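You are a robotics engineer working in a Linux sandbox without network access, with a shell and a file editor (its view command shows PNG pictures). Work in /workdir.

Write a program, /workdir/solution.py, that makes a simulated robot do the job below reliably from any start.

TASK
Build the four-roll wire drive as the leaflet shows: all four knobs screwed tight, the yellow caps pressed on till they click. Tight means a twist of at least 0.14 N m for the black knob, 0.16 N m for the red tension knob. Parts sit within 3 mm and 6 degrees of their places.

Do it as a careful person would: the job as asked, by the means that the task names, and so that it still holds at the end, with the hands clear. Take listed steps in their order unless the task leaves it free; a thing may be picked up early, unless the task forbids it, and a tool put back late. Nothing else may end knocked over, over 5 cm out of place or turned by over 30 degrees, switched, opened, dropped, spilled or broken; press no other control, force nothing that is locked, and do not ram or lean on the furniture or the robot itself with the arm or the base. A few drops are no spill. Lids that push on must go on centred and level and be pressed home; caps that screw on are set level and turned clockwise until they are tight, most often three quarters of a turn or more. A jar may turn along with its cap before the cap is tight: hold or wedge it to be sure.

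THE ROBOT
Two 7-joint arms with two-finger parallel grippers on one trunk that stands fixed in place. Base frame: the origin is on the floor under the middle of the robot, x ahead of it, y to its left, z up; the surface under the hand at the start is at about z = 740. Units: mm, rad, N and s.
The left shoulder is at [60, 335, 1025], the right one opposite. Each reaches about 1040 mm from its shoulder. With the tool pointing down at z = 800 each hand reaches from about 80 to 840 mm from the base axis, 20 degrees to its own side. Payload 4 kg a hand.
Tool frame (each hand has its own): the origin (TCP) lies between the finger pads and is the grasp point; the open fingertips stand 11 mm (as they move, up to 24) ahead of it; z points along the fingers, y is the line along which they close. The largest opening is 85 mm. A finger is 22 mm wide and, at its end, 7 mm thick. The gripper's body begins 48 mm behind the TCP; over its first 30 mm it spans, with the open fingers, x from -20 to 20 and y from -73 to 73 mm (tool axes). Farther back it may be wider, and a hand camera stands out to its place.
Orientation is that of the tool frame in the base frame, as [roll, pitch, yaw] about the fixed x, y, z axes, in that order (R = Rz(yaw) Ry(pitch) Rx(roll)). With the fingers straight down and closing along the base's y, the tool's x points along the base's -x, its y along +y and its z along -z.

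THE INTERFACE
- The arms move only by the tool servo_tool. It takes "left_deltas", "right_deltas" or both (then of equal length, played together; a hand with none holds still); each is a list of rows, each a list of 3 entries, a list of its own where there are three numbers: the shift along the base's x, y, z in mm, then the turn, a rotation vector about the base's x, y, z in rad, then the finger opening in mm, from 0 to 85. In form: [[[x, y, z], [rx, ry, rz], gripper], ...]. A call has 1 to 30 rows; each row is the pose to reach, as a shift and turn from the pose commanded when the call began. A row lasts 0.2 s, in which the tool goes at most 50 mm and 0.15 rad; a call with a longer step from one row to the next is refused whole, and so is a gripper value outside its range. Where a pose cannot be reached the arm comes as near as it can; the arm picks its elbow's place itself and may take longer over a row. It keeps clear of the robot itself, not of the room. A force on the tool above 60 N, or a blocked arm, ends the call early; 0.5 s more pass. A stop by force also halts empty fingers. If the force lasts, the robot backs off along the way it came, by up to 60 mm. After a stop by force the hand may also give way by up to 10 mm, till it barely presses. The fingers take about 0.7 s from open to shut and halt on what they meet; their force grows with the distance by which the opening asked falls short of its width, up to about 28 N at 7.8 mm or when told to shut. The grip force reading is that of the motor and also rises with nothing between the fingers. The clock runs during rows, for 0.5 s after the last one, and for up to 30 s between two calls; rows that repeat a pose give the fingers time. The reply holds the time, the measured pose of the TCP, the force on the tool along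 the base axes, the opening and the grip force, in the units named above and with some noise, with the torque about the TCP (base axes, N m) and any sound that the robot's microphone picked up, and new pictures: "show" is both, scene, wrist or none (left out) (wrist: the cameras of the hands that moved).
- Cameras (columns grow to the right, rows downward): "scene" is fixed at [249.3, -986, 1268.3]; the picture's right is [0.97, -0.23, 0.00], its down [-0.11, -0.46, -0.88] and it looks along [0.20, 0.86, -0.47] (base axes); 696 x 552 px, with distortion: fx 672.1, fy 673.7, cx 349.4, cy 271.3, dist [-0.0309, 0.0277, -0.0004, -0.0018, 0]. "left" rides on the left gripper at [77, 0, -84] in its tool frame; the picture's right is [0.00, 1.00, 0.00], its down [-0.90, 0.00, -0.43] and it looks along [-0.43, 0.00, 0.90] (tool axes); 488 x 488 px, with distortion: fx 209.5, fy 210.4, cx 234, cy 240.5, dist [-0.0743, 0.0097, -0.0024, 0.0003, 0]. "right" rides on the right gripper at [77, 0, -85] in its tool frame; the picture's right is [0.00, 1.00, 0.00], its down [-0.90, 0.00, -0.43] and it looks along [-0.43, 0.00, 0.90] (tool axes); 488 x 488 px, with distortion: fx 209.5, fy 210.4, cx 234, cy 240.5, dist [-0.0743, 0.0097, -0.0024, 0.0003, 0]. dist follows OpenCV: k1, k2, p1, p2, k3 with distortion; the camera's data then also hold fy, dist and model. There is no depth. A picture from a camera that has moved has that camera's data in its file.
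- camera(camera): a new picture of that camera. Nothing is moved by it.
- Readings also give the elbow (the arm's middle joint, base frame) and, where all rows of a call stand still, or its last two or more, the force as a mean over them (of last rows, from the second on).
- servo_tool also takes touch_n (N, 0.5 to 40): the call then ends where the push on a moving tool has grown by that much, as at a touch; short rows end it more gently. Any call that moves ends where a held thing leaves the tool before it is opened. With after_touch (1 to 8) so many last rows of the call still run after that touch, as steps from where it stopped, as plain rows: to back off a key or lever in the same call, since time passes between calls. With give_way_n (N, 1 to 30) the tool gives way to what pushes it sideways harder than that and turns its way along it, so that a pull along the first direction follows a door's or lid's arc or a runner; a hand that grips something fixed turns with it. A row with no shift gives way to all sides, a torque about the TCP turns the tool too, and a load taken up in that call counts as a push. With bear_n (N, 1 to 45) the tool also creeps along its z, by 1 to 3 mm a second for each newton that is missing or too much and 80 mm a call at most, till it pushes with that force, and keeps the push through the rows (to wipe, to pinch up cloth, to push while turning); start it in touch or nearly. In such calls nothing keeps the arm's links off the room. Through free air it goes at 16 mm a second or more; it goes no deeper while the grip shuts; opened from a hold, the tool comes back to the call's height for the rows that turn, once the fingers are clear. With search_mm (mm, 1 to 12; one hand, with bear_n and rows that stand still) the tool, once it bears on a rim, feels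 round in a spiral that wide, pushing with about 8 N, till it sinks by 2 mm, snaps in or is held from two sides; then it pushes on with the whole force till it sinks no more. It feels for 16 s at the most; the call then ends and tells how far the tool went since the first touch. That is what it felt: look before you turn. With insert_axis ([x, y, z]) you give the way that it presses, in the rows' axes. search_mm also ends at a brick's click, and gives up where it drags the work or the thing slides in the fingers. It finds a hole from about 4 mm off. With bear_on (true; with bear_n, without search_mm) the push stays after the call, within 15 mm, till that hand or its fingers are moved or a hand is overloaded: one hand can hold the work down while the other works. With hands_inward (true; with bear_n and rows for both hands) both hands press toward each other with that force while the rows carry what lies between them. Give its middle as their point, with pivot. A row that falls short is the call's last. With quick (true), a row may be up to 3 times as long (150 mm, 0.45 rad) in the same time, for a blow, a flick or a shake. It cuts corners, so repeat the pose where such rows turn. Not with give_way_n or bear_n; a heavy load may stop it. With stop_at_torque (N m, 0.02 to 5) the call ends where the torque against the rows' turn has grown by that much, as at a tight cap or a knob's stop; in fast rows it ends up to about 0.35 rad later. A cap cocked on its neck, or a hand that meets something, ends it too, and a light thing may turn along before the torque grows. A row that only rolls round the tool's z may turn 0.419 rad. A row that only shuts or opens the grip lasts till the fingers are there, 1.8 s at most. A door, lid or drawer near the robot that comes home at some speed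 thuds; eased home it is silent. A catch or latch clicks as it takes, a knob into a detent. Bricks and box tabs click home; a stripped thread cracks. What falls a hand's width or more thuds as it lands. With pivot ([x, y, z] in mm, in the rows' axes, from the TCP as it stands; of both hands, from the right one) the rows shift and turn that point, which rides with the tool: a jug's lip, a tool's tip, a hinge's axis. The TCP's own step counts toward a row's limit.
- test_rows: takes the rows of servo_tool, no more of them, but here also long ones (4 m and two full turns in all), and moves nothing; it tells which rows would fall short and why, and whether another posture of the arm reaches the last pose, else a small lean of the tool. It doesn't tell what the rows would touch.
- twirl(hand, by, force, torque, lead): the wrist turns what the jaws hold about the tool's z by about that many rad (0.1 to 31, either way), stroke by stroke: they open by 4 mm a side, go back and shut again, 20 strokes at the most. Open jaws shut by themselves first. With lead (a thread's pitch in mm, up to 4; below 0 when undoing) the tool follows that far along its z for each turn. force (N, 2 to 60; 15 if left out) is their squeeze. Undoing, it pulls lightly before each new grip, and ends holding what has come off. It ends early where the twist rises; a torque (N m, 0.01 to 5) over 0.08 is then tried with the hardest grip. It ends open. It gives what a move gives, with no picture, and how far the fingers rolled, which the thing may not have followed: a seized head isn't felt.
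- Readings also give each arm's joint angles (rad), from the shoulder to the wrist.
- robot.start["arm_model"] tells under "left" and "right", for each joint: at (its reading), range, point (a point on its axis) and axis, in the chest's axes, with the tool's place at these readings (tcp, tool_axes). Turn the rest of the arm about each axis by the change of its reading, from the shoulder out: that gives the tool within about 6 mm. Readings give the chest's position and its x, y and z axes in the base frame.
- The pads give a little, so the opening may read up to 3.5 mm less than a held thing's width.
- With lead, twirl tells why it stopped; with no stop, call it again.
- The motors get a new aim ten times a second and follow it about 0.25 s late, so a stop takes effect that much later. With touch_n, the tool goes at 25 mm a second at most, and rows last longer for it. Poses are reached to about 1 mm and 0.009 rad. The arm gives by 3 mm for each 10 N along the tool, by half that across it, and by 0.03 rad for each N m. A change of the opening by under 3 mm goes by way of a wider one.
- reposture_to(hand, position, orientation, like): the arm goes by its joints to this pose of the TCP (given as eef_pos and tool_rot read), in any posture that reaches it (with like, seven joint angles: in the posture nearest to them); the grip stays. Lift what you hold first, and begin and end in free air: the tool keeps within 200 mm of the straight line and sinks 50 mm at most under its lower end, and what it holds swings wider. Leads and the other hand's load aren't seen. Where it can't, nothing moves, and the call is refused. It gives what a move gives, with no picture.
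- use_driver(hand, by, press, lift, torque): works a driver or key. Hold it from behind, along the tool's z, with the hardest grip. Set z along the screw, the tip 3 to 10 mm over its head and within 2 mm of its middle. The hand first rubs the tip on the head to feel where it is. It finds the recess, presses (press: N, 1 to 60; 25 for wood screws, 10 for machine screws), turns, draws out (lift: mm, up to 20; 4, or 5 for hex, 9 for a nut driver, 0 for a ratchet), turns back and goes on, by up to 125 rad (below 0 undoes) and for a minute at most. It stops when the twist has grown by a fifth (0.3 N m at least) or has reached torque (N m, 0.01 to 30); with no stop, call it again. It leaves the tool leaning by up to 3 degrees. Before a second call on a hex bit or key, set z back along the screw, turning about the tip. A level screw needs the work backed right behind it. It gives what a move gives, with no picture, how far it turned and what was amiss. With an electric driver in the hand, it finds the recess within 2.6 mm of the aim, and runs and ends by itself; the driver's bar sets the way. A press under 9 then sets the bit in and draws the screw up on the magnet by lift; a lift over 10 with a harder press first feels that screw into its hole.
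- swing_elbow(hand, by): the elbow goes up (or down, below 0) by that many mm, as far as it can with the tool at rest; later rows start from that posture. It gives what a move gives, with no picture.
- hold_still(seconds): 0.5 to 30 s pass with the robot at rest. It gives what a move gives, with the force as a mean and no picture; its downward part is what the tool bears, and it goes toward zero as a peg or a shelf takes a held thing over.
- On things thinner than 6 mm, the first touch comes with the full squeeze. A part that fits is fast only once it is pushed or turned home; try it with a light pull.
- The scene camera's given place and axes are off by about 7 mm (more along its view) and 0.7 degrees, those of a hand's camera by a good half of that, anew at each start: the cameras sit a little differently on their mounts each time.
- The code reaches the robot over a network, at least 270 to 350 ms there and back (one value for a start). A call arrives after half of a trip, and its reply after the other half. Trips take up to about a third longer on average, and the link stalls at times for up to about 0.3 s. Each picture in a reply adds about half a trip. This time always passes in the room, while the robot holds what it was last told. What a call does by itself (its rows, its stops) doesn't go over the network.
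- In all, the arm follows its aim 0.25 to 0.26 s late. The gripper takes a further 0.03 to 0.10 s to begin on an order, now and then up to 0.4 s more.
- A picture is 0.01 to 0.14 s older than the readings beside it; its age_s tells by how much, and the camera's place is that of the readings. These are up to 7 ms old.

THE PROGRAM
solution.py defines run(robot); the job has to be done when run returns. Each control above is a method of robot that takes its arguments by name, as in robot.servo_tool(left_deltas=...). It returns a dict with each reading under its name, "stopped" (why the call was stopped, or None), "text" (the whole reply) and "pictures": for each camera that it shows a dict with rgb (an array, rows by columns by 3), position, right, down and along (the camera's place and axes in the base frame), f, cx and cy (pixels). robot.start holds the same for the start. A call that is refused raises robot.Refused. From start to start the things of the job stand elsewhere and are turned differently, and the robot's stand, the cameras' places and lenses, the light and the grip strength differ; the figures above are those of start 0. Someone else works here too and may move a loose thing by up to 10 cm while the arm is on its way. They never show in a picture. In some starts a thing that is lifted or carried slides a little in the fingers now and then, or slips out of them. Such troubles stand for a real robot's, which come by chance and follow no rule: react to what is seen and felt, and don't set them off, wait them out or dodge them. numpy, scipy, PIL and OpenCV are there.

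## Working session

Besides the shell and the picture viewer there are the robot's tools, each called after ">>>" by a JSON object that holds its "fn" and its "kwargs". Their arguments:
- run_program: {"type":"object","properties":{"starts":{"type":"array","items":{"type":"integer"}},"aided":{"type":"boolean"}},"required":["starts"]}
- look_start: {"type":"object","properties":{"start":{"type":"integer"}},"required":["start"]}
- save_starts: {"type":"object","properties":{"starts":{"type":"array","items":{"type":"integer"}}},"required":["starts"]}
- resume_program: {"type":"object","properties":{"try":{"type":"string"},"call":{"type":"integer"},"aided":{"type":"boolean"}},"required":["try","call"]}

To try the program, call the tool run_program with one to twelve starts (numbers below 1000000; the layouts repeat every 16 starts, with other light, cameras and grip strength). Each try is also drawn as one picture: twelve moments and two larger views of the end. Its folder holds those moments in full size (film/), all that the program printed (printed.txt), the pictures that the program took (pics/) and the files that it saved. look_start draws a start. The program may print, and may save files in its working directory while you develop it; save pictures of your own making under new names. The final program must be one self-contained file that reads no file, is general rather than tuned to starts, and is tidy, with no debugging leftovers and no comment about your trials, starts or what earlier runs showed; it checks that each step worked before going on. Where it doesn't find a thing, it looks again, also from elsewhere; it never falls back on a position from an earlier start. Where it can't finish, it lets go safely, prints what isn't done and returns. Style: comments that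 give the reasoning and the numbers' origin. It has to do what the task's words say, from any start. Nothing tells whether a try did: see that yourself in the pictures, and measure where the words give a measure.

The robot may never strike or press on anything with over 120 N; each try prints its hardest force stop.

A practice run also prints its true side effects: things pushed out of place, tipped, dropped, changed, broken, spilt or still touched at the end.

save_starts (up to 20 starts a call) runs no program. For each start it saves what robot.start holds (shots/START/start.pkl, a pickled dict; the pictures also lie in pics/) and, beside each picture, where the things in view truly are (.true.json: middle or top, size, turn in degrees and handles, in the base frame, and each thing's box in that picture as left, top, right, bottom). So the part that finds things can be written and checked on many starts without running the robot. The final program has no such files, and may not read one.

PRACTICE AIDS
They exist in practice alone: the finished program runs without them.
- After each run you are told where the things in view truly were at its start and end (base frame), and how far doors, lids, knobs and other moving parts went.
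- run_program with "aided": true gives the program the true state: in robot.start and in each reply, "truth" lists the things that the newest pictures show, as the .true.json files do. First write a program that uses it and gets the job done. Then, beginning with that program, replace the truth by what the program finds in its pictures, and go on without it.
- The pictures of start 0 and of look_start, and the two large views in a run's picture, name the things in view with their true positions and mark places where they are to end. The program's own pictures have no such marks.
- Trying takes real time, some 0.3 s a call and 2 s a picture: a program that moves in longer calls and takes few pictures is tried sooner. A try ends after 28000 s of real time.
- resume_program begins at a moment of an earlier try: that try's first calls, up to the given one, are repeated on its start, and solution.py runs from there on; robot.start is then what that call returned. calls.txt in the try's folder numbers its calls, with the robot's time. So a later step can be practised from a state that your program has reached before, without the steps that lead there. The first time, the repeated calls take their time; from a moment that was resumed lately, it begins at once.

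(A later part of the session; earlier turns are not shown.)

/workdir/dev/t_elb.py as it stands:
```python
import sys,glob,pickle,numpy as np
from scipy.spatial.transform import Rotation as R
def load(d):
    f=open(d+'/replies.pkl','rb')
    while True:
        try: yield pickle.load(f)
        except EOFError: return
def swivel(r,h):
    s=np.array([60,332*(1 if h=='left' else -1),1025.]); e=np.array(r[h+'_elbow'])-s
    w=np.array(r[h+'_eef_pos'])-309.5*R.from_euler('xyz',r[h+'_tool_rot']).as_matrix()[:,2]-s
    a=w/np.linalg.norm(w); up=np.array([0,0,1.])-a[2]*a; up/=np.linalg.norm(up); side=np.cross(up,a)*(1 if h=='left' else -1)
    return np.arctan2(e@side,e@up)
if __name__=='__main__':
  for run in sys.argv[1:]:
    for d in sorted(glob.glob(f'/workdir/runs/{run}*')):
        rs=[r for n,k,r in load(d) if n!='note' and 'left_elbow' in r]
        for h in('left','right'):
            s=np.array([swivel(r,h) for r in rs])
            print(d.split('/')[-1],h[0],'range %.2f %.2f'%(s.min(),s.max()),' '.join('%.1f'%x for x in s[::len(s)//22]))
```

>>> {"fn": "run_program", "kwargs": {"starts": [3000,3001,3002,3003,3004,3005,3006,3007,3008,3009,3010,3011]}}

```text
start 3000: the program ran to its end; ended at 853 s after 256 calls; force stops 0; side effects: none; picture: runs/022_start3000/film.png
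truly, at the start (base frame, mm): brass pinion middle [340.0, -363.0, 756.0], turned 174.0 degrees; white wire guide middle [555.0, -309.0, 768.0], turned -80.0 degrees; white gear middle [488.0, 20.0, 756.0], turned -48.0 degrees; grooved drive roll middle [396.0, 74.0, 756.0], turned -54.0 degrees; pressure arm middle [401.0, 205.0, 767.0], turned -74.0 degrees; black pressure roll middle [552.0, 143.0, 756.0], turned -155.0 degrees; brass wire guide middle [523.0, -67.0, 768.0], turned -56.0 degrees; white gear middle [543.0, -201.0, 756.0], turned 36.0 degrees; grooved drive roll middle [230.0, -245.0, 753.0], turned 118.0 degrees; pressure arm middle [405.0, -435.0, 767.0], turned -96.0 degrees; black pressure roll middle [590.0, -518.0, 746.0], turned 97.0 degrees; brass wire guide middle [291.0, -379.0, 768.0], turned 179.0 degrees; black knob middle [306.0, 176.0, 762.0], turned -176.0 degrees; yellow axle cap middle [241.0, -48.0, 758.0], turned 81.0 degrees; red tension knob middle [273.0, -179.0, 773.0], turned 8.0 degrees; black knob middle [284.0, -514.0, 762.0], turned -161.0 degrees
truly, at the end (base frame, mm): brass pinion middle [411.0, -159.0, 806.0], turned -159.0 degrees; white wire guide middle [445.0, -159.0, 818.0], turned -90.0 degrees; white gear middle [425.0, -115.0, 806.0], turned -78.0 degrees; grooved drive roll middle [425.0, -114.0, 818.0], turned -84.0 degrees; pressure arm middle [466.0, -100.0, 817.0], turned 90.0 degrees; black pressure roll middle [465.0, -114.0, 818.0], turned -106.0 degrees; brass wire guide middle [445.0, -77.0, 818.0], turned -90.0 degrees; white gear middle [424.0, -204.0, 806.0], turned 97.0 degrees; grooved drive roll middle [425.0, -205.0, 818.0], turned 45.0 degrees; pressure arm middle [466.0, -218.0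, 817.0], turned -90.0 degrees; black pressure roll middle [466.0, -204.0, 818.0], turned 99.0 degrees; brass wire guide middle [445.0, -242.0, 818.0], turned 90.0 degrees; black knob middle [425.0, -114.0, 836.0], turned -111.0 degrees; yellow axle cap middle [466.0, -114.0, 832.0], turned 81.0 degrees; red tension knob middle [465.0, -55.0, 835.0], turned 24.0 degrees; black knob middle [425.0, -204.0, 836.0], turned -93.0 degrees
The wire drive is built.

start 3001: the program ran to its end; ended at 830 s after 242 calls; force stops 0; side effects: none; picture: runs/022_start3001/film.png
truly, at the start (base frame, mm): brass pinion middle [646.0, 106.0, 756.0], turned 89.0 degrees; white wire guide middle [408.0, 75.0, 768.0], turned -62.0 degrees; white gear middle [597.0, 241.0, 756.0], turned -119.0 degrees; grooved drive roll middle [642.0, 18.0, 756.0], turned 7.0 degrees; pressure arm middle [641.0, 361.0, 767.0], turned 69.0 degrees; black pressure roll middle [559.0, 376.0, 756.0], turned 67.0 degrees; brass wire guide middle [365.0, 162.0, 768.0], turned 37.0 degrees; white gear middle [655.0, -346.0, 756.0], turned 135.0 degrees; grooved drive roll middle [341.0, -261.0, 756.0], turned -51.0 degrees; pressure arm middle [432.0, -363.0, 767.0], turned 7.0 degrees; black pressure roll middle [491.0, -246.0, 756.0], turned 167.0 degrees; brass wire guide middle [444.0, 7.0, 768.0], turned 67.0 degrees; black knob middle [505.0, 245.0, 762.0], turned -146.0 degrees; yellow axle cap middle [328.0, 62.0, 748.0], turned -97.0 degrees; red tension knob middle [405.0, 312.0, 773.0], turned -46.0 degrees; black knob middle [525.0, -423.0, 752.0], turned 146.0 degrees
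truly, at the end (base frame, mm): brass pinion middle [511.0, -10.0, 806.0], turned 136.0 degrees; white wire guide middle [544.0, -9.0, 818.0], turned -90.0 degrees; white gear middle [524.0, 35.0, 806.0], turned -149.0 degrees; grooved drive roll middle [524.0, 36.0, 818.0], turned -53.0 degrees; pressure arm middle [565.0, 50.0, 817.0], turned 90.0 degrees; black pressure roll middle [565.0, 36.0, 818.0], turned 9.0 degrees; brass wire guide middle [544.0, 73.0, 818.0], turned 90.0 degrees; white gear middle [524.0, -55.0, 806.0], turned -180.0 degrees; grooved drive roll middle [524.0, -54.0, 818.0], turned -7.0 degrees; pressure arm middle [565.0, -69.0, 817.0], turned -90.0 degrees; black pressure roll middle [564.0, -55.0, 818.0], turned -166.0 degrees; black knob middle [524.0, 35.0, 836.0], turned -114.0 degrees; yellow axle cap middle [565.0, 36.0, 832.0], turned -97.0 degrees; red tension knob middle [565.0, 94.0, 835.0], turned -13.0 degrees; yellow axle cap middle [565.0, -55.0, 832.0], turned 103.0 degrees; red tape gun middle [514.0, 564.0, 769.0], turned 10.0 degrees
The wire drive is built.

start 3002: the program ran to its end; ended at 954 s after 275 calls; force stops 0; side effects: none; picture: runs/022_start3002/film.png
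truly, at the start (base frame, mm): brass pinion middle [565.0, 79.0, 756.0], turned -18.0 degrees; white wire guide middle [361.0, -227.0, 768.0], turned -171.0 degrees; white gear middle [273.0, 247.0, 756.0], turned 63.0 degrees; grooved drive roll middle [411.0, 206.0, 756.0], turned 20.0 degrees; pressure arm middle [413.0, 456.0, 759.0], turned -171.0 degrees; black pressure roll middle [376.0, 327.0, 756.0], turned -172.0 degrees; brass wire guide middle [457.0, 256.0, 768.0], turned -108.0 degrees; white gear middle [556.0, -168.0, 756.0], turned 93.0 degrees; grooved drive roll middle [548.0, -397.0, 746.0], turned -136.0 degrees; pressure arm middle [264.0, -224.0, 767.0], turned -53.0 degrees; black pressure roll middle [454.0, -276.0, 756.0], turned 6.0 degrees; brass wire guide middle [346.0, 19.0, 768.0], turned -30.0 degrees; black knob middle [261.0, 336.0, 762.0], turned 18.0 degrees; yellow axle cap middle [218.0, -15.0, 748.0], turned 79.0 degrees; red tension knob middle [565.0, 171.0, 773.0], turned 172.0 degrees; black knob middle [566.0, -248.0, 762.0], turned -84.0 degrees
truly, at the end (base frame, mm): brass pinion middle [410.0, 40.0, 806.0], turned -3.0 degrees; white wire guide middle [444.0, 40.0, 818.0], turned -90.0 degrees; white gear middle [424.0, 85.0, 806.0], turned 47.0 degrees; grooved drive roll middle [424.0, 85.0, 818.0], turned 5.0 degrees; pressure arm middle [464.0, 99.0, 817.0], turned 90.0 degrees; black pressure roll middle [464.0, 85.0, 818.0], turned 170.0 degrees; brass wire guide middle [444.0, 123.0, 818.0], turned -90.0 degrees; white gear middle [424.0, -5.0, 806.0], turned 122.0 degrees; grooved drive roll middle [425.0, -5.0, 818.0], turned -75.0 degrees; pressure arm middle [465.0, -19.0, 817.0], turned -90.0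 degrees; black pressure roll middle [465.0, -5.0, 818.0], turned 49.0 degrees; black knob middle [424.0, 85.0, 837.0], turned 108.0 degrees; yellow axle cap middle [464.0, 85.0, 832.0], turned 79.0 degrees; red tension knob middle [465.0, 144.0, 835.0], turned 176.0 degrees; black knob middle [424.0, -5.0, 836.0], turned -36.0 degrees; yellow axle cap middle [465.0, -5.0, 832.0], turned 111.0 degrees
brass wire guide: stopped in row 9 (right hand): the held thing left the tool
The wire drive is built.

start 3003: the program ran to its end; ended at 989 s after 301 calls; force stops 0; side effects: none; picture: runs/022_start3003/film.png
truly, at the start (base frame, mm): brass pinion middle [604.0, -181.0, 756.0], turned 130.0 degrees; white wire guide middle [381.0, -312.0, 768.0], turned -99.0 degrees; white gear middle [286.0, 194.0, 755.0], turned 177.0 degrees; grooved drive roll middle [628.0, 186.0, 753.0], turned 29.0 degrees; pressure arm middle [420.0, 97.0, 767.0], turned -84.0 degrees; black pressure roll middle [498.0, 214.0, 756.0], turned -156.0 degrees; brass wire guide middle [571.0, -44.0, 768.0], turned -29.0 degrees; white gear middle [358.0, -541.0, 746.0], turned 88.0 degrees; grooved drive roll middle [329.0, -453.0, 756.0], turned -116.0 degrees; pressure arm middle [566.0, -387.0, 767.0], turned 77.0 degrees; black pressure roll middle [474.0, -329.0, 756.0], turned 113.0 degrees; brass wire guide middle [268.0, 36.0, 758.0], turned 19.0 degrees; black knob middle [511.0, 347.0, 752.0], turned -88.0 degrees; yellow axle cap middle [399.0, -72.0, 758.0], turned 173.0 degrees; red tension knob middle [425.0, 209.0, 773.0], turned -91.0 degrees; black knob middle [658.0, -483.0, 754.0], turned -92.0 degrees
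truly, at the end (base frame, mm): brass pinion middle [461.0, -109.0, 806.0], turned 131.0 degrees; white wire guide middle [495.0, -109.0, 818.0], turned -90.0 degrees; white gear middle [475.0, -64.0, 806.0], turned 142.0 degrees; grooved drive roll middle [475.0, -64.0, 818.0], turned -28.0 degrees; pressure arm middle [516.0, -50.0, 817.0], turned 90.0 degrees; black pressure roll middle [515.0, -63.0, 818.0], turned 160.0 degrees; white gear middle [474.0, -154.0, 806.0], turned 118.0 degrees; grooved drive roll middle [474.0, -154.0, 818.0], turned -162.0 degrees; pressure arm middle [515.0, -168.0, 817.0], turned -90.0 degrees; black pressure roll middle [515.0, -154.0, 818.0], turned 99.0 degrees; brass wire guide middle [495.0, -27.0, 818.0], turned 90.0 degrees; black knob middle [475.0, -64.0, 836.0], turned -35.0 degrees; yellow axle cap middle [515.0, -154.0, 832.0], turned 173.0 degrees; red tension knob middle [516.0, -5.0, 835.0], turned -87.0 degrees; black knob middle [475.0, -154.0, 836.0], turned 3.0 degrees; yellow axle cap middle [516.0, -64.0, 832.0], turned 155.0 degrees
grooved drive roll: stopped in row 13 (left hand): the held thing left the tool
The wire drive is built.

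start 3004: the program ran to its end; ended at 822 s after 173 calls; force stops 0; side effects: none; picture: runs/022_start3004/film.png
truly, at the start (base frame, mm): brass pinion middle [371.0, 64.0, 756.0], turned -36.0 degrees; white wire guide middle [584.0, -298.0, 768.0], turned 93.0 degrees; white gear middle [628.0, 127.0, 756.0], turned -45.0 degrees; grooved drive roll middle [490.0, 315.0, 756.0], turned 70.0 degrees; pressure arm middle [596.0, 297.0, 767.0], turned 36.0 degrees; black pressure roll middle [382.0, 293.0, 756.0], turned -24.0 degrees; brass wire guide middle [487.0, 205.0, 768.0], turned -83.0 degrees; white gear middle [584.0, -361.0, 756.0], turned 76.0 degrees; grooved drive roll middle [628.0, -129.0, 756.0], turned 3.0 degrees; pressure arm middle [391.0, -424.0, 767.0], turned 5.0 degrees; black pressure roll middle [479.0, -286.0, 756.0], turned 144.0 degrees; brass wire guide middle [685.0, -349.0, 758.0], turned 10.0 degrees; black knob middle [466.0, 102.0, 762.0], turned -105.0 degrees; yellow axle cap middle [660.0, -37.0, 758.0], turned 154.0 degrees; red tension knob middle [448.0, 150.0, 773.0], turned -170.0 degrees; black knob middle [426.0, -77.0, 762.0], turned 85.0 degrees
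truly, at the end (base frame, mm): brass pinion middle [511.0, -60.0, 806.0], turned -67.0 degrees; white wire guide middle [545.0, -60.0, 818.0], turned 90.0 degrees; white gear middle [524.0, -15.0, 806.0], turned -14.0 degrees; grooved drive roll middle [525.0, -15.0, 818.0], turned 11.0 degrees; pressure arm middle [565.0, -1.0, 817.0], turned 90.0 degrees; black pressure roll middle [565.0, -15.0, 818.0], turned -70.0 degrees; brass wire guide middle [545.0, 22.0, 818.0], turned -90.0 degrees; white gear middle [524.0, -105.0, 806.0], turned 123.0 degrees; grooved drive roll middle [525.0, -105.0, 818.0], turned -86.0 degrees; pressure arm middle [565.0, -119.0, 817.0], turned -90.0 degrees; black pressure roll middle [565.0, -105.0, 818.0], turned 131.0 degrees; brass wire guide middle [545.0, -142.0, 818.0], turned 90.0 degrees; black knob middle [466.0, 102.0, 762.0], turned -105.0 degrees; yellow axle cap middle [693.0, 74.0, 748.0], turned -29.0 degrees; red tension knob middle [448.0, 150.0, 773.0], turned -170.0 degrees; black knob middle [426.0, -77.0, 762.0], turned 85.0 degrees
black pressure roll: it is no longer where it was seen
yellow axle cap: stopped in row 8 (right hand): the held thing left the tool
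yellow axle cap: there is no room for the fingers round it
yellow axle cap: there is no room for the fingers round it
yellow axle cap: there is no room for the fingers round it
yellow axle cap: there is no room for the fingers round it
yellow axle cap: there is no room for the fingers round it
yellow axle cap: there is no room for the fingers round it
yellow axle cap: there is no room for the fingers round it
yellow axle cap: there is no room for the fingers round it
yellow axle cap: there is no room for the fingers round it
yellow axle cap: there is no room for the fingers round it
yellow axle cap: there is no room for the fingers round it
Not done: the yellow axle cap could not be fitted; 2 x yellow axle cap not fitted; 2 x black knob not fitted; 2 x red tension knob not fitted.

start 3005: the program ran to its end; ended at 965 s after 277 calls; force stops 0; side effects: none; picture: runs/022_start3005/film.png
truly, at the start (base frame, mm): brass pinion middle [458.0, -62.0, 756.0], turned 93.0 degrees; white wire guide middle [397.0, 208.0, 768.0], turned -105.0 degrees; white gear middle [698.0, 147.0, 756.0], turned 38.0 degrees; grooved drive roll middle [373.0, 6.0, 751.0], turned -57.0 degrees; pressure arm middle [729.0, 291.0, 766.0], turned 0.0 degrees; black pressure roll middle [547.0, 260.0, 756.0], turned -46.0 degrees; brass wire guide middle [459.0, 177.0, 768.0], turned 118.0 degrees; white gear middle [689.0, -73.0, 756.0], turned 178.0 degrees; grooved drive roll middle [658.0, -362.0, 756.0], turned 149.0 degrees; pressure arm middle [677.0, -287.0, 767.0], turned -157.0 degrees; black pressure roll middle [383.0, -325.0, 753.0], turned 147.0 degrees; brass wire guide middle [423.0, 146.0, 768.0], turned 16.0 degrees; black knob middle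 [747.0, 50.0, 753.0], turned 89.0 degrees; yellow axle cap middle [601.0, 378.0, 748.0], turned -165.0 degrees; red tension knob middle [593.0, 127.0, 773.0], turned 80.0 degrees; black knob middle [468.0, -171.0, 762.0], turned -119.0 degrees
truly, at the end (base frame, mm): brass pinion middle [561.0, -60.0, 806.0], turned 76.0 degrees; white wire guide middle [595.0, -59.0, 818.0], turned -90.0 degrees; white gear middle [575.0, -15.0, 806.0], turned 69.0 degrees; grooved drive roll middle [575.0, -15.0, 818.0], turned -56.0 degrees; pressure arm middle [616.0, -1.0, 817.0], turned 90.0 degrees; black pressure roll middle [616.0, -15.0, 818.0], turned -92.0 degrees; brass wire guide middle [595.0, 22.0, 818.0], turned 90.0 degrees; white gear middle [574.0, -104.0, 806.0], turned 104.0 degrees; grooved drive roll middle [574.0, -105.0, 818.0], turned -165.0 degrees; pressure arm middle [616.0, -119.0, 817.0], turned -90.0 degrees; black pressure roll middle [616.0, -105.0, 818.0], turned 148.0 degrees; brass wire guide middle [595.0, -141.0, 818.0], turned 90.0 degrees; black knob middle [575.0, -15.0, 836.0], turned -16.0 degrees; yellow axle cap middle [616.0, -15.0, 832.0], turned 117.0 degrees; red tension knob middle [615.0, 44.0, 835.0], turned 69.0 degrees; black knob middle [575.0, -105.0, 837.0], turned -86.0 degrees
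The wire drive is built.

start 3006: the program ran to its end; ended at 891 s after 256 calls; force stops 0; side effects: none; picture: runs/022_start3006/film.png
truly, at the start (base frame, mm): brass pinion middle [277.0, 210.0, 756.0], turned -103.0 degrees; white wire guide middle [229.0, -72.0, 758.0], turned -112.0 degrees; white gear middle [419.0, 429.0, 746.0], turned 164.0 degrees; grooved drive roll middle [535.0, 373.0, 756.0], turned -11.0 degrees; pressure arm middle [287.0, 324.0, 767.0], turned -7.0 degrees; black pressure roll middle [516.0, 151.0, 756.0], turned -87.0 degrees; brass wire guide middle [365.0, 199.0, 768.0], turned 25.0 degrees; white gear middle [365.0, -359.0, 756.0], turned -117.0 degrees; grooved drive roll middle [476.0, -199.0, 756.0], turned -153.0 degrees; pressure arm middle [466.0, -370.0, 767.0], turned 149.0 degrees; black pressure roll middle [252.0, -227.0, 756.0], turned -61.0 degrees; brass wire guide middle [343.0, 89.0, 768.0], turned -34.0 degrees; black knob middle [215.0, 145.0, 752.0], turned -152.0 degrees; yellow axle cap middle [518.0, 83.0, 758.0], turned 125.0 degrees; red tension knob middle [408.0, 320.0, 773.0], turned -172.0 degrees; black knob middle [216.0, -149.0, 753.0], turned -85.0 degrees
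truly, at the end (base frame, mm): brass pinion middle [411.0, -10.0, 806.0], turned -149.0 degrees; white wire guide middle [444.0, -9.0, 818.0], turned -90.0 degrees; white gear middle [424.0, 35.0, 806.0], turned 104.0 degrees; grooved drive roll middle [424.0, 36.0, 818.0], turned 48.0 degrees; pressure arm middle [464.0, 49.0, 817.0], turned 90.0 degrees; black pressure roll middle [465.0, 35.0, 818.0], turned -116.0 degrees; brass wire guide middle [444.0, 73.0, 818.0], turned 90.0 degrees; white gear middle [424.0, -54.0, 806.0], turned -147.0 degrees; grooved drive roll middle [424.0, -54.0, 818.0], turned -136.0 degrees; pressure arm middle [465.0, -69.0, 817.0], turned -90.0 degrees; black pressure roll middle [465.0, -55.0, 818.0], turned -31.0 degrees; black knob middle [424.0, 36.0, 836.0], turned -41.0 degrees; yellow axle cap middle [464.0, 35.0, 832.0], turned 125.0 degrees; red tension knob middle [465.0, 95.0, 835.0], turned -162.0 degrees; yellow axle cap middle [465.0, -55.0, 832.0], turned -113.0 degrees; red tape gun middle [414.0, 564.0, 769.0], turned 10.0 degrees
The wire drive is built.

start 3007: the program ran to its end; ended at 878 s after 256 calls; force stops 0; side effects: none; picture: runs/022_start3007/film.png
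truly, at the start (base frame, mm): brass pinion middle [588.0, -297.0, 756.0], turned 121.0 degrees; white wire guide middle [646.0, -152.0, 768.0], turned -158.0 degrees; white gear middle [547.0, 207.0, 756.0], turned 165.0 degrees; grooved drive roll middle [639.0, 271.0, 756.0], turned 150.0 degrees; pressure arm middle [375.0, 190.0, 767.0], turned -168.0 degrees; black pressure roll middle [432.0, -24.0, 756.0], turned 55.0 degrees; brass wire guide middle [396.0, 148.0, 768.0], turned 15.0 degrees; white gear middle [759.0, -363.0, 746.0], turned 143.0 degrees; grooved drive roll middle [486.0, -280.0, 756.0], turned -178.0 degrees; pressure arm middle [516.0, -494.0, 767.0], turned 128.0 degrees; black pressure roll middle [374.0, -156.0, 756.0], turned -34.0 degrees; brass wire guide middle [325.0, -144.0, 758.0], turned 90.0 degrees; black knob middle [532.0, 56.0, 762.0], turned -92.0 degrees; yellow axle cap middle [628.0, 110.0, 758.0], turned 120.0 degrees; red tension knob middle [697.0, 50.0, 751.0], turned 94.0 degrees; black knob middle [464.0, -338.0, 762.0], turned 108.0 degrees
truly, at the end (base frame, mm): brass pinion middle [510.0, -110.0, 806.0], turned 149.0 degrees; white wire guide middle [544.0, -110.0, 818.0], turned -90.0 degrees; white gear middle [524.0, -65.0, 806.0], turned 120.0 degrees; grooved drive roll middle [524.0, -65.0, 818.0], turned 90.0 degrees; pressure arm middle [564.0, -52.0, 817.0], turned 90.0 degrees; black pressure roll middle [564.0, -66.0, 818.0], turned 43.0 degrees; brass wire guide middle [544.0, -28.0, 818.0], turned 89.0 degrees; white gear middle [523.0, -155.0, 806.0], turned 159.0 degrees; grooved drive roll middle [523.0, -155.0, 818.0], turned -165.0 degrees; pressure arm middle [564.0, -170.0, 817.0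], turned -90.0 degrees; black pressure roll middle [564.0, -156.0, 818.0], turned -66.0 degrees; black knob middle [524.0, -65.0, 836.0], turned -97.0 degrees; yellow axle cap middle [564.0, -66.0, 832.0], turned 90.0 degrees; red tension knob middle [565.0, -6.0, 835.0], turned -175.0 degrees; yellow axle cap middle [564.0, -156.0, 832.0], turned -49.0 degrees; fittings carton right wall middle [500.0, 665.0, 744.0], turned to 2.0 degrees (shut 90.0, open 0.0)
truly, parts that move: fittings carton right wall turns from 90 (shut) to 0 (open) degrees: 2 at the start, 2 to 2 on the way, 2 at the end
The wire drive is built.

start 3008: the program ran to its end; ended at 889 s after 268 calls; force stops 0; side effects: none; picture: runs/022_start3008/film.png
truly, at the start (base frame, mm): brass pinion middle [378.0, -41.0, 756.0], turned 178.0 degrees; white wire guide middle [410.0, 99.0, 768.0], turned 102.0 degrees; white gear middle [589.0, 196.0, 756.0], turned 36.0 degrees; grooved drive roll middle [372.0, -144.0, 756.0], turned 147.0 degrees; pressure arm middle [561.0, 310.0, 767.0], turned 71.0 degrees; black pressure roll middle [274.0, 91.0, 751.0], turned -29.0 degrees; brass wire guide middle [372.0, 321.0, 768.0], turned -176.0 degrees; white gear middle [459.0, -495.0, 746.0], turned 171.0 degrees; grooved drive roll middle [546.0, -342.0, 756.0], turned 87.0 degrees; pressure arm middle [572.0, -478.0, 763.0], turned -151.0 degrees; black pressure roll middle [440.0, -397.0, 756.0], turned -8.0 degrees; brass wire guide middle [295.0, -303.0, 768.0], turned 177.0 degrees; black knob middle [300.0, 206.0, 762.0], turned -150.0 degrees; yellow axle cap middle [264.0, -99.0, 748.0], turned -125.0 degrees; red tension knob middle [330.0, 72.0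, 773.0], turned 109.0 degrees; black knob middle [272.0, -199.0, 753.0], turned 90.0 degrees
truly, at the end (base frame, mm): brass pinion middle [461.0, -59.0, 806.0], turned 117.0 degrees; white wire guide middle [495.0, -59.0, 818.0], turned 90.0 degrees; white gear middle [475.0, -14.0, 806.0], turned -9.0 degrees; grooved drive roll middle [475.0, -15.0, 818.0], turned 87.0 degrees; pressure arm middle [516.0, 0.0, 817.0], turned 90.0 degrees; black pressure roll middle [515.0, -14.0, 818.0], turned -44.0 degrees; brass wire guide middle [495.0, 23.0, 818.0], turned -90.0 degrees; white gear middle [474.0, -105.0, 806.0], turned -143.0 degrees; grooved drive roll middle [474.0, -104.0, 818.0], turned 132.0 degrees; pressure arm middle [515.0, -118.0, 817.0], turned -90.0 degrees; black pressure roll middle [515.0, -104.0, 818.0], turned 45.0 degrees; brass wire guide middle [495.0, -142.0, 818.0], turned 90.0 degrees; black knob middle [475.0, -14.0, 837.0], turned -72.0 degrees; yellow axle cap middle [516.0, -14.0, 832.0], turned -141.0 degrees; red tension knob middle [516.0, 45.0, 835.0], turned 102.0 degrees; black knob middle [475.0, -104.0, 836.0], turned -39.0 degrees
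The wire drive is built.

start 3009: the program ran to its end; ended at 1397 s after 342 calls; force stops 0; side effects: none; picture: runs/022_start3009/film.png
truly, at the start (base frame, mm): brass pinion middle [353.0, -153.0, 756.0], turned -117.0 degrees; white wire guide middle [385.0, -379.0, 768.0], turned 45.0 degrees; white gear middle [655.0, 327.0, 746.0], turned -94.0 degrees; grooved drive roll middle [424.0, 243.0, 756.0], turned -139.0 degrees; pressure arm middle [514.0, 79.0, 767.0], turned 170.0 degrees; black pressure roll middle [370.0, 122.0, 756.0], turned -114.0 degrees; brass wire guide middle [414.0, 66.0, 768.0], turned 152.0 degrees; white gear middle [641.0, -279.0, 756.0], turned 110.0 degrees; grooved drive roll middle [414.0, -288.0, 756.0], turned -20.0 degrees; pressure arm middle [445.0, -507.0, 766.0], turned 87.0 degrees; black pressure roll middle [506.0, -549.0, 746.0], turned 47.0 degrees; brass wire guide middle [554.0, -455.0, 768.0], turned 162.0 degrees; black knob middle [365.0, 190.0, 762.0], turned -163.0 degrees; yellow axle cap middle [667.0, -154.0, 758.0], turned 65.0 degrees; red tension knob middle [515.0, 129.0, 773.0], turned -20.0 degrees; black knob middle [408.0, -191.0, 762.0], turned -85.0 degrees
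truly, at the end (base frame, mm): brass pinion middle [511.0, -109.0, 806.0], turned -148.0 degrees; white wire guide middle [545.0, -110.0, 818.0], turned 90.0 degrees; white gear middle [524.0, -65.0, 806.0], turned -138.0 degrees; grooved drive roll middle [524.0, -65.0, 818.0], turned 175.0 degrees; pressure arm middle [565.0, -51.0, 817.0], turned 90.0 degrees; black pressure roll middle [566.0, -65.0, 818.0], turned -83.0 degrees; brass wire guide middle [545.0, -28.0, 818.0], turned 90.0 degrees; white gear middle [523.0, -155.0, 806.0], turned 76.0 degrees; grooved drive roll middle [524.0, -155.0, 818.0], turned 10.0 degrees; pressure arm middle [564.0, -169.0, 817.0], turned -90.0 degrees; black pressure roll middle [564.0, -156.0, 818.0], turned 105.0 degrees; black knob middle [524.0, -65.0, 836.0], turned -98.0 degrees; yellow axle cap middle [565.0, -65.0, 832.0], turned 50.0 degrees; red tension knob middle [566.0, -6.0, 835.0], turned -29.0 degrees; yellow axle cap middle [564.0, -155.0, 832.0], turned -165.0 degrees; red tension knob middle [564.0, -214.0, 835.0], turned -98.0 degrees
white gear: it is no longer where it was seen
brass wire guide: stopped in row 11 (right hand): the held thing left the tool
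white wire guide: it does not go onto its seat
pressure arm: stopped in row 7 (right hand): the held thing left the tool
pressure arm: stopped in row 12 (left hand): the held thing left the tool
pressure arm: stopped in row 14 (left hand): the held thing left the tool
pressure arm: there was no room to grip it
The wire drive is built.

start 3010: the program ran to its end; ended at 824 s after 236 calls; force stops 0; side effects: none; picture: runs/022_start3010/film.png
truly, at the start (base frame, mm): brass pinion middle [423.0, -232.0, 756.0], turned 41.0 degrees; white wire guide middle [672.0, 175.0, 768.0], turned -73.0 degrees; white gear middle [444.0, 158.0, 756.0], turned 88.0 degrees; grooved drive roll middle [381.0, 95.0, 753.0], turned -102.0 degrees; pressure arm middle [588.0, 243.0, 767.0], turned 88.0 degrees; black pressure roll middle [446.0, 79.0, 756.0], turned 173.0 degrees; brass wire guide middle [492.0, 101.0, 768.0], turned 164.0 degrees; white gear middle [655.0, -238.0, 756.0], turned 33.0 degrees; grooved drive roll middle [568.0, -195.0, 756.0], turned 91.0 degrees; pressure arm middle [704.0, -346.0, 767.0], turned -178.0 degrees; black pressure roll middle [491.0, -344.0, 756.0], turned -41.0 degrees; brass wire guide middle [597.0, -375.0, 758.0], turned 132.0 degrees; black knob middle [666.0, 255.0, 762.0], turned -80.0 degrees; yellow axle cap middle [601.0, 362.0, 758.0], turned -88.0 degrees; red tension knob middle [361.0, 244.0, 763.0], turned -130.0 degrees; black knob middle [574.0, -267.0, 762.0], turned 26.0 degrees
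truly, at the end (base frame, mm): brass pinion middle [561.0, 41.0, 806.0], turned 88.0 degrees; white wire guide middle [595.0, 41.0, 818.0], turned -90.0 degrees; white gear middle [574.0, 86.0, 806.0], turned 59.0 degrees; grooved drive roll middle [575.0, 86.0, 818.0], turned -43.0 degrees; pressure arm middle [615.0, 99.0, 817.0], turned 90.0 degrees; black pressure roll middle [615.0, 85.0, 818.0], turned 141.0 degrees; brass wire guide middle [595.0, 123.0, 818.0], turned 90.0 degrees; white gear middle [574.0, -4.0, 806.0], turned 64.0 degrees; grooved drive roll middle [574.0, -4.0, 818.0], turned 121.0 degrees; pressure arm middle [615.0, -19.0, 817.0], turned -90.0 degrees; black pressure roll middle [614.0, -4.0, 818.0], turned 16.0 degrees; brass wire guide middle [595.0, -42.0, 818.0], turned 90.0 degrees; black knob middle [574.0, 86.0, 836.0], turned -52.0 degrees; yellow axle cap middle [615.0, 85.0, 832.0], turned -43.0 degrees; red tension knob middle [615.0, 145.0, 835.0], turned -102.0 degrees; black knob middle [574.0, -4.0, 836.0], turned 78.0 degrees
The wire drive is built.

start 3011: the program ran to its end; ended at 920 s after 270 calls; force stops 0; side effects: none; picture: runs/022_start3011/film.png
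truly, at the start (base frame, mm): brass pinion middle [457.0, 220.0, 756.0], turned 171.0 degrees; white wire guide middle [389.0, -376.0, 768.0], turned -146.0 degrees; white gear middle [578.0, 60.0, 756.0], turned -179.0 degrees; grooved drive roll middle [524.0, 207.0, 756.0], turned -137.0 degrees; pressure arm middle [626.0, 122.0, 767.0], turned 173.0 degrees; black pressure roll middle [420.0, 71.0, 756.0], turned -88.0 degrees; brass wire guide middle [664.0, 193.0, 768.0], turned -64.0 degrees; white gear middle [659.0, -134.0, 756.0], turned 79.0 degrees; grooved drive roll middle [626.0, -597.0, 746.0], turned 48.0 degrees; pressure arm middle [383.0, -518.0, 767.0], turned 160.0 degrees; black pressure roll middle [374.0, -236.0, 756.0], turned -109.0 degrees; brass wire guide middle [452.0, -327.0, 768.0], turned -16.0 degrees; black knob middle [312.0, 134.0, 753.0], turned 78.0 degrees; yellow axle cap middle [445.0, -157.0, 758.0], turned 164.0 degrees; red tension knob middle [666.0, 8.0, 773.0], turned -157.0 degrees; black knob middle [318.0, -338.0, 752.0], turned 166.0 degrees
truly, at the end (base frame, mm): brass pinion middle [511.0, -160.0, 806.0], turned 109.0 degrees; white wire guide middle [545.0, -160.0, 818.0], turned -90.0 degrees; white gear middle [525.0, -115.0, 806.0], turned -149.0 degrees; grooved drive roll middle [525.0, -115.0, 818.0], turned 178.0 degrees; pressure arm middle [566.0, -100.0, 817.0], turned 90.0 degrees; black pressure roll middle [566.0, -114.0, 818.0], turned -135.0 degrees; brass wire guide middle [545.0, -78.0, 818.0], turned -90.0 degrees; white gear middle [524.0, -204.0, 806.0], turned 78.0 degrees; grooved drive roll middle [525.0, -204.0, 818.0], turned 76.0 degrees; pressure arm middle [566.0, -218.0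, 817.0], turned -90.0 degrees; black pressure roll middle [565.0, -204.0, 818.0], turned -107.0 degrees; brass wire guide middle [545.0, -242.0, 818.0], turned -90.0 degrees; black knob middle [525.0, -115.0, 836.0], turned 118.0 degrees; yellow axle cap middle [565.0, -114.0, 832.0], turned 164.0 degrees; red tension knob middle [565.0, -55.0, 835.0], turned -165.0 degrees; black knob middle [525.0, -205.0, 836.0], turned -159.0 degrees
The wire drive is built.
```

```bash
cd /workdir/dev; python3 sm.py 022; python3 t_elb.py 022 | tail -14
```

```text
== 022_start3000
  tw 5 0.22 0.24 0.24  tw 6 0.21 0.22 0.36  tw 10 0.22 0.27 0.25  tw 12 0.25 0.21 0.29  END 256 853.0s/2341
== 022_start3001
  77 244.9s grooved drive roll | placed rise 3.0 0.95 0.37
  80 254.5s grooved drive roll | PRESS -0.3
  tw 6 0.23 0.18 0.28  tw 6 0.19 0.28 0.23  tw 11 0.22 0.26 0.31  tw 7 0.23 0.28 0.27  END 242 830.2s/2355
== 022_start3002
  42 145.2s brass wire guide | SETBACK stopped in row 9 (right hand): the held thing left the tool
  133 434.0s yellow axle cap | placed rise 2.2 0.93 0.54
  tw 4 0.23 0.25 0.19  tw 5 0.21 0.26 0.21  tw 8 0.18 0.29 0.27  tw 10 0.22 0.28 0.24  END 275 953.6s/2727
== 022_start3003
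  78 236.5s grooved drive roll | SETBACK stopped in row 13 (left hand): the held thing left the tool
  131 410.6s black knob | held [0.09 -0.07 -0.01 0.61] [1.52 -1.75 0.04 0.74] SLID
  tw 5 0.22 0.24 0.21  tw 6 0.02 -0.03 0.02  tw 6 0.2 0.26 0.43  tw 6 0.02 0.01 0.01  tw 13 0.19 0.22 0.33  tw 7 0.22 0.29 0.24  END 301 989.0s/2734
== 022_start3004
  77 241.5s black pressure roll | review 0.00 0.05
  77 241.5s black pressure roll | SETBACK it is no longer where it was seen
  104 342.2s yellow axle cap | SETBACK stopped in row 8 (right hand): the held thing left the tool
  111 371.1s yellow axle cap | SETBACK there is no room for the fingers round it
  117 413.2s yellow axle cap | SETBACK there is no room for the fingers round it
  123 455.4s yellow axle cap | SETBACK there is no room for the fingers round it
  129 497.6s yellow axle cap | SETBACK there is no room for the fingers round it
  135 540.2s yellow axle cap | SETBACK there is no room for the fingers round it
  141 583.4s yellow axle cap | SETBACK there is no room for the fingers round it
  147 626.3s yellow axle cap | SETBACK there is no room for the fingers round it
  153 669.3s yellow axle cap | SETBACK there is no room for the fingers round it
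  159 711.8s yellow axle cap | SETBACK there is no room for the fingers round it
  165 755.2s yellow axle cap | SETBACK there is no room for the fingers round it
  171 798.4s yellow axle cap | SETBACK there is no room for the fingers round it
  END 173 821.9s/1770
== 022_start3005
  72 231.9s grooved drive roll | placed rise 2.3 0.95 0.43
  tw 6 0.05 0.02 0.01  tw 5 0.21 0.25 0.25  tw 4 0.25 0.21 0.24  tw 7 0.22 0.23 0.28  tw 8 0.23 0.25 0.28  END 277 964.8s/2618
== 022_start3006
  77 251.8s grooved drive roll | held [-0.31 0.06 -0.02 0.52] [-2.19 2.12 -0.05 0.61] SLID
  tw 7 0.19 0.23 0.48  tw 6 0.19 0.18 0.36  tw 8 0.27 0.24 0.38  tw 7 0.29 0.19 0.37  END 256 890.6s/2532
== 022_start3007
  tw 6 0.18 0.23 0.38  tw 6 0.21 0.19 0.42  178 590.8s red tension knob | held [0.17 0.14 0. 0.74] [-1.28 2.1 0.01 0.89] SLID
  tw 8 0.19 0.35 0.36  tw 8 0.31 0.2 0.34  END 256 877.8s/2419
== 022_start3008
  tw 8 0.15 0.22 0.3  tw 8 0.2 0.21 0.26  tw 8 0.32 0.09 0.42  tw 8 0.25 0.33 0.41  END 268 888.6s/2481
== 022_start3009
  18 79.4s white gear | review 0.04 0.16
  18 79.4s white gear | SETBACK it is no longer where it was seen
  50 198.2s brass wire guide | SETBACK stopped in row 11 (right hand): the held thing left the tool
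  74 296.5s white wire guide | left 3.5
  76 315.0s white wire guide | left 3.3
  78 333.5s white wire guide | left 3.8
  78 333.5s white wire guide | SETBACK it does not go onto its seat
  102 429.4s pressure arm | SETBACK stopped in row 7 (right hand): the held thing left the tool
  115 507.1s pressure arm | SETBACK stopped in row 12 (left hand): the held thing left the tool
  126 580.1s pressure arm | SETBACK stopped in row 14 (left hand): the held thing left the tool
  137 652.2s pressure arm | SETBACK there was no room to grip it
  tw 6 0.22 0.22 0.47  tw 7 0.18 0.24 0.68  tw 8 0.16 0.23 0.38  tw 6 0.17 0.25 0.34  338 1370.7s red tension knob | placed rise 2.4 0.93 0.83
  END 342 1396.8s/3535
== 022_start3010
  tw 6 0.23 0.2 0.4  tw 6 0.2 0.19 0.31  tw 6 0.23 0.25 0.3  tw 8 0.24 0.32 0.25  END 236 823.8s/2470
== 022_start3011
  1 2.3s  |  1 2.3s/3 R 25 [372.3, -421.8, 1063.0] F [0.1, 0.7, -0.2] Tz 0.0 g 85.2 0.1 j [0.9, 1.8, 0.9, 2.0, 3.1] ['right hand out of reach, approache
  4 24.6s  |  4 24.6s/41 L 10 {'show': 'wrist'} [498.5, 64.9, 942.9] F [0.9, 0.4, 0.2] Tz -0.01 g 85.2 0.1 j [0.1, 1.8, 0.3, 0.7, 1.8] ['right hand out o
  4 24.6s  |  4 24.6s/41 R 10 {'show': 'wrist'} [497.9, -393.2, 946.0] F [1.1, 0.7, 0.1] Tz 0.0 g 85.2 0.0 j [-2.7, 2.0, -0.3, 0.6, 3.1] ['right hand out
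  tw 6 0.17 0.19 0.31  tw 6 0.25 0.19 0.3  tw 10 0.21 0.28 0.25  tw 9 0.2 0.23 0.3  END 270 920.3s/2510
022_start3005 l range -1.24 1.03 0.2 -0.4 0.0 0.0 0.0 0.1 0.1 0.2 0.0 0.1 0.0 0.1 -0.3 -1.0 -0.9 -0.1 -0.1 -0.1 0.0 1.0 0.2 -0.0 -0.0 -0.0
022_start3005 r range -1.03 1.06 0.6 -0.0 -0.1 -0.2 0.4 0.2 0.3 0.0 0.1 -0.0 0.1 0.1 0.1 0.1 0.1 0.5 1.1 0.0 -0.1 -0.1 -0.1 -1.0 0.0 0.2
022_start3006 l range -1.05 1.08 0.2 0.3 -0.0 -0.0 -0.0 0.2 0.2 0.2 0.5 0.5 0.1 0.1 0.1 0.5 0.2 0.2 0.2 0.2 -1.1 0.1 0.2 -0.9 0.1 0.5
022_start3006 r range -1.38 1.49 0.2 -0.1 0.0 0.7 0.7 0.5 0.7 0.2 0.2 0.2 -0.4 -0.3 -0.8 -0.6 1.5 0.9 -0.9 -0.1 -0.2 -0.1 -0.1 -0.1 -0.1 -0.1
022_start3007 l range -1.12 1.07 0.3 0.0 -0.1 -0.3 0.0 0.0 0.3 0.0 0.0 0.2 -0.0 -1.0 1.0 0.1 -0.1 -0.1 -0.1 -0.4 0.9 0.1 -0.0 -0.0 -0.0 0.3
022_start3007 r range -1.00 1.06 -0.5 -0.0 -0.3 0.0 0.2 -0.2 0.0 0.4 0.1 -0.0 0.1 -0.0 -0.0 -0.0 0.9 0.0 -0.3 0.0 0.0 0.0 0.3 -1.0 -0.0 0.3
022_start3008 l range -1.00 1.46 0.2 0.3 -0.0 0.0 0.3 -0.0 -0.0 -0.0 -0.0 0.3 0.0 0.0 0.0 0.0 0.8 0.8 0.8 0.5 1.0 0.1 -0.1 -0.1 -0.1
022_start3008 r range -1.01 1.09 0.5 -0.0 0.4 -0.0 -0.0 -0.0 0.1 -0.1 -0.2 -0.1 0.0 -1.0 -0.1 -0.1 0.1 -1.0 -0.1 -0.1 -0.1 -0.1 0.9 1.0 -0.1
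022_start3009 l range -1.01 1.04 0.2 0.1 -0.1 -0.1 -0.2 -0.2 0.0 0.3 0.1 0.1 -0.6 0.0 0.0 0.0 0.0 0.0 0.0 0.0 0.0 1.0 0.1 -0.0 -0.0
022_start3009 r range -1.04 1.08 0.8 -0.0 -0.2 -0.3 0.0 -0.2 0.0 0.4 0.1 -0.0 -0.0 -0.6 -0.5 -0.3 -0.3 1.0 0.0 -0.9 0.0 -0.1 -0.1 -0.5 -0.0
022_start3010 l range -1.17 1.07 0.2 0.1 -0.0 0.1 -0.0 -0.5 -0.0 -0.0 0.1 -0.0 -0.2 -0.3 0.9 -0.0 -0.0 -0.0 -0.0 -0.3 -0.9 0.1 -0.0 -0.0 -0.0 -0.0
022_start3010 r range -1.02 1.09 0.5 -0.0 0.2 -0.1 -0.5 -0.0 -0.0 0.3 -0.0 -0.1 -0.1 -0.1 -0.1 -0.1 0.0 1.0 0.1 -0.1 -0.1 -0.1 0.2 1.0 1.0 -0.1
022_start3011 l range -0.97 1.03 0.0 -0.5 -0.1 -0.1 -0.1 -0.3 -0.2 -0.2 -0.2 -0.2 -0.2 -0.2 0.9 0.1 -0.1 -0.1 -0.1 -0.9 -0.9 0.2 -0.0 -0.0 -0.0
022_start3011 r range -1.28 1.76 1.0 -0.7 0.3 0.0 -0.1 0.1 0.2 0.6 0.2 0.2 0.1 0.0 0.0 0.0 0.5 1.0 -0.0 -0.1 -0.1 -0.1 -0.5 -0.9 -0.1
```

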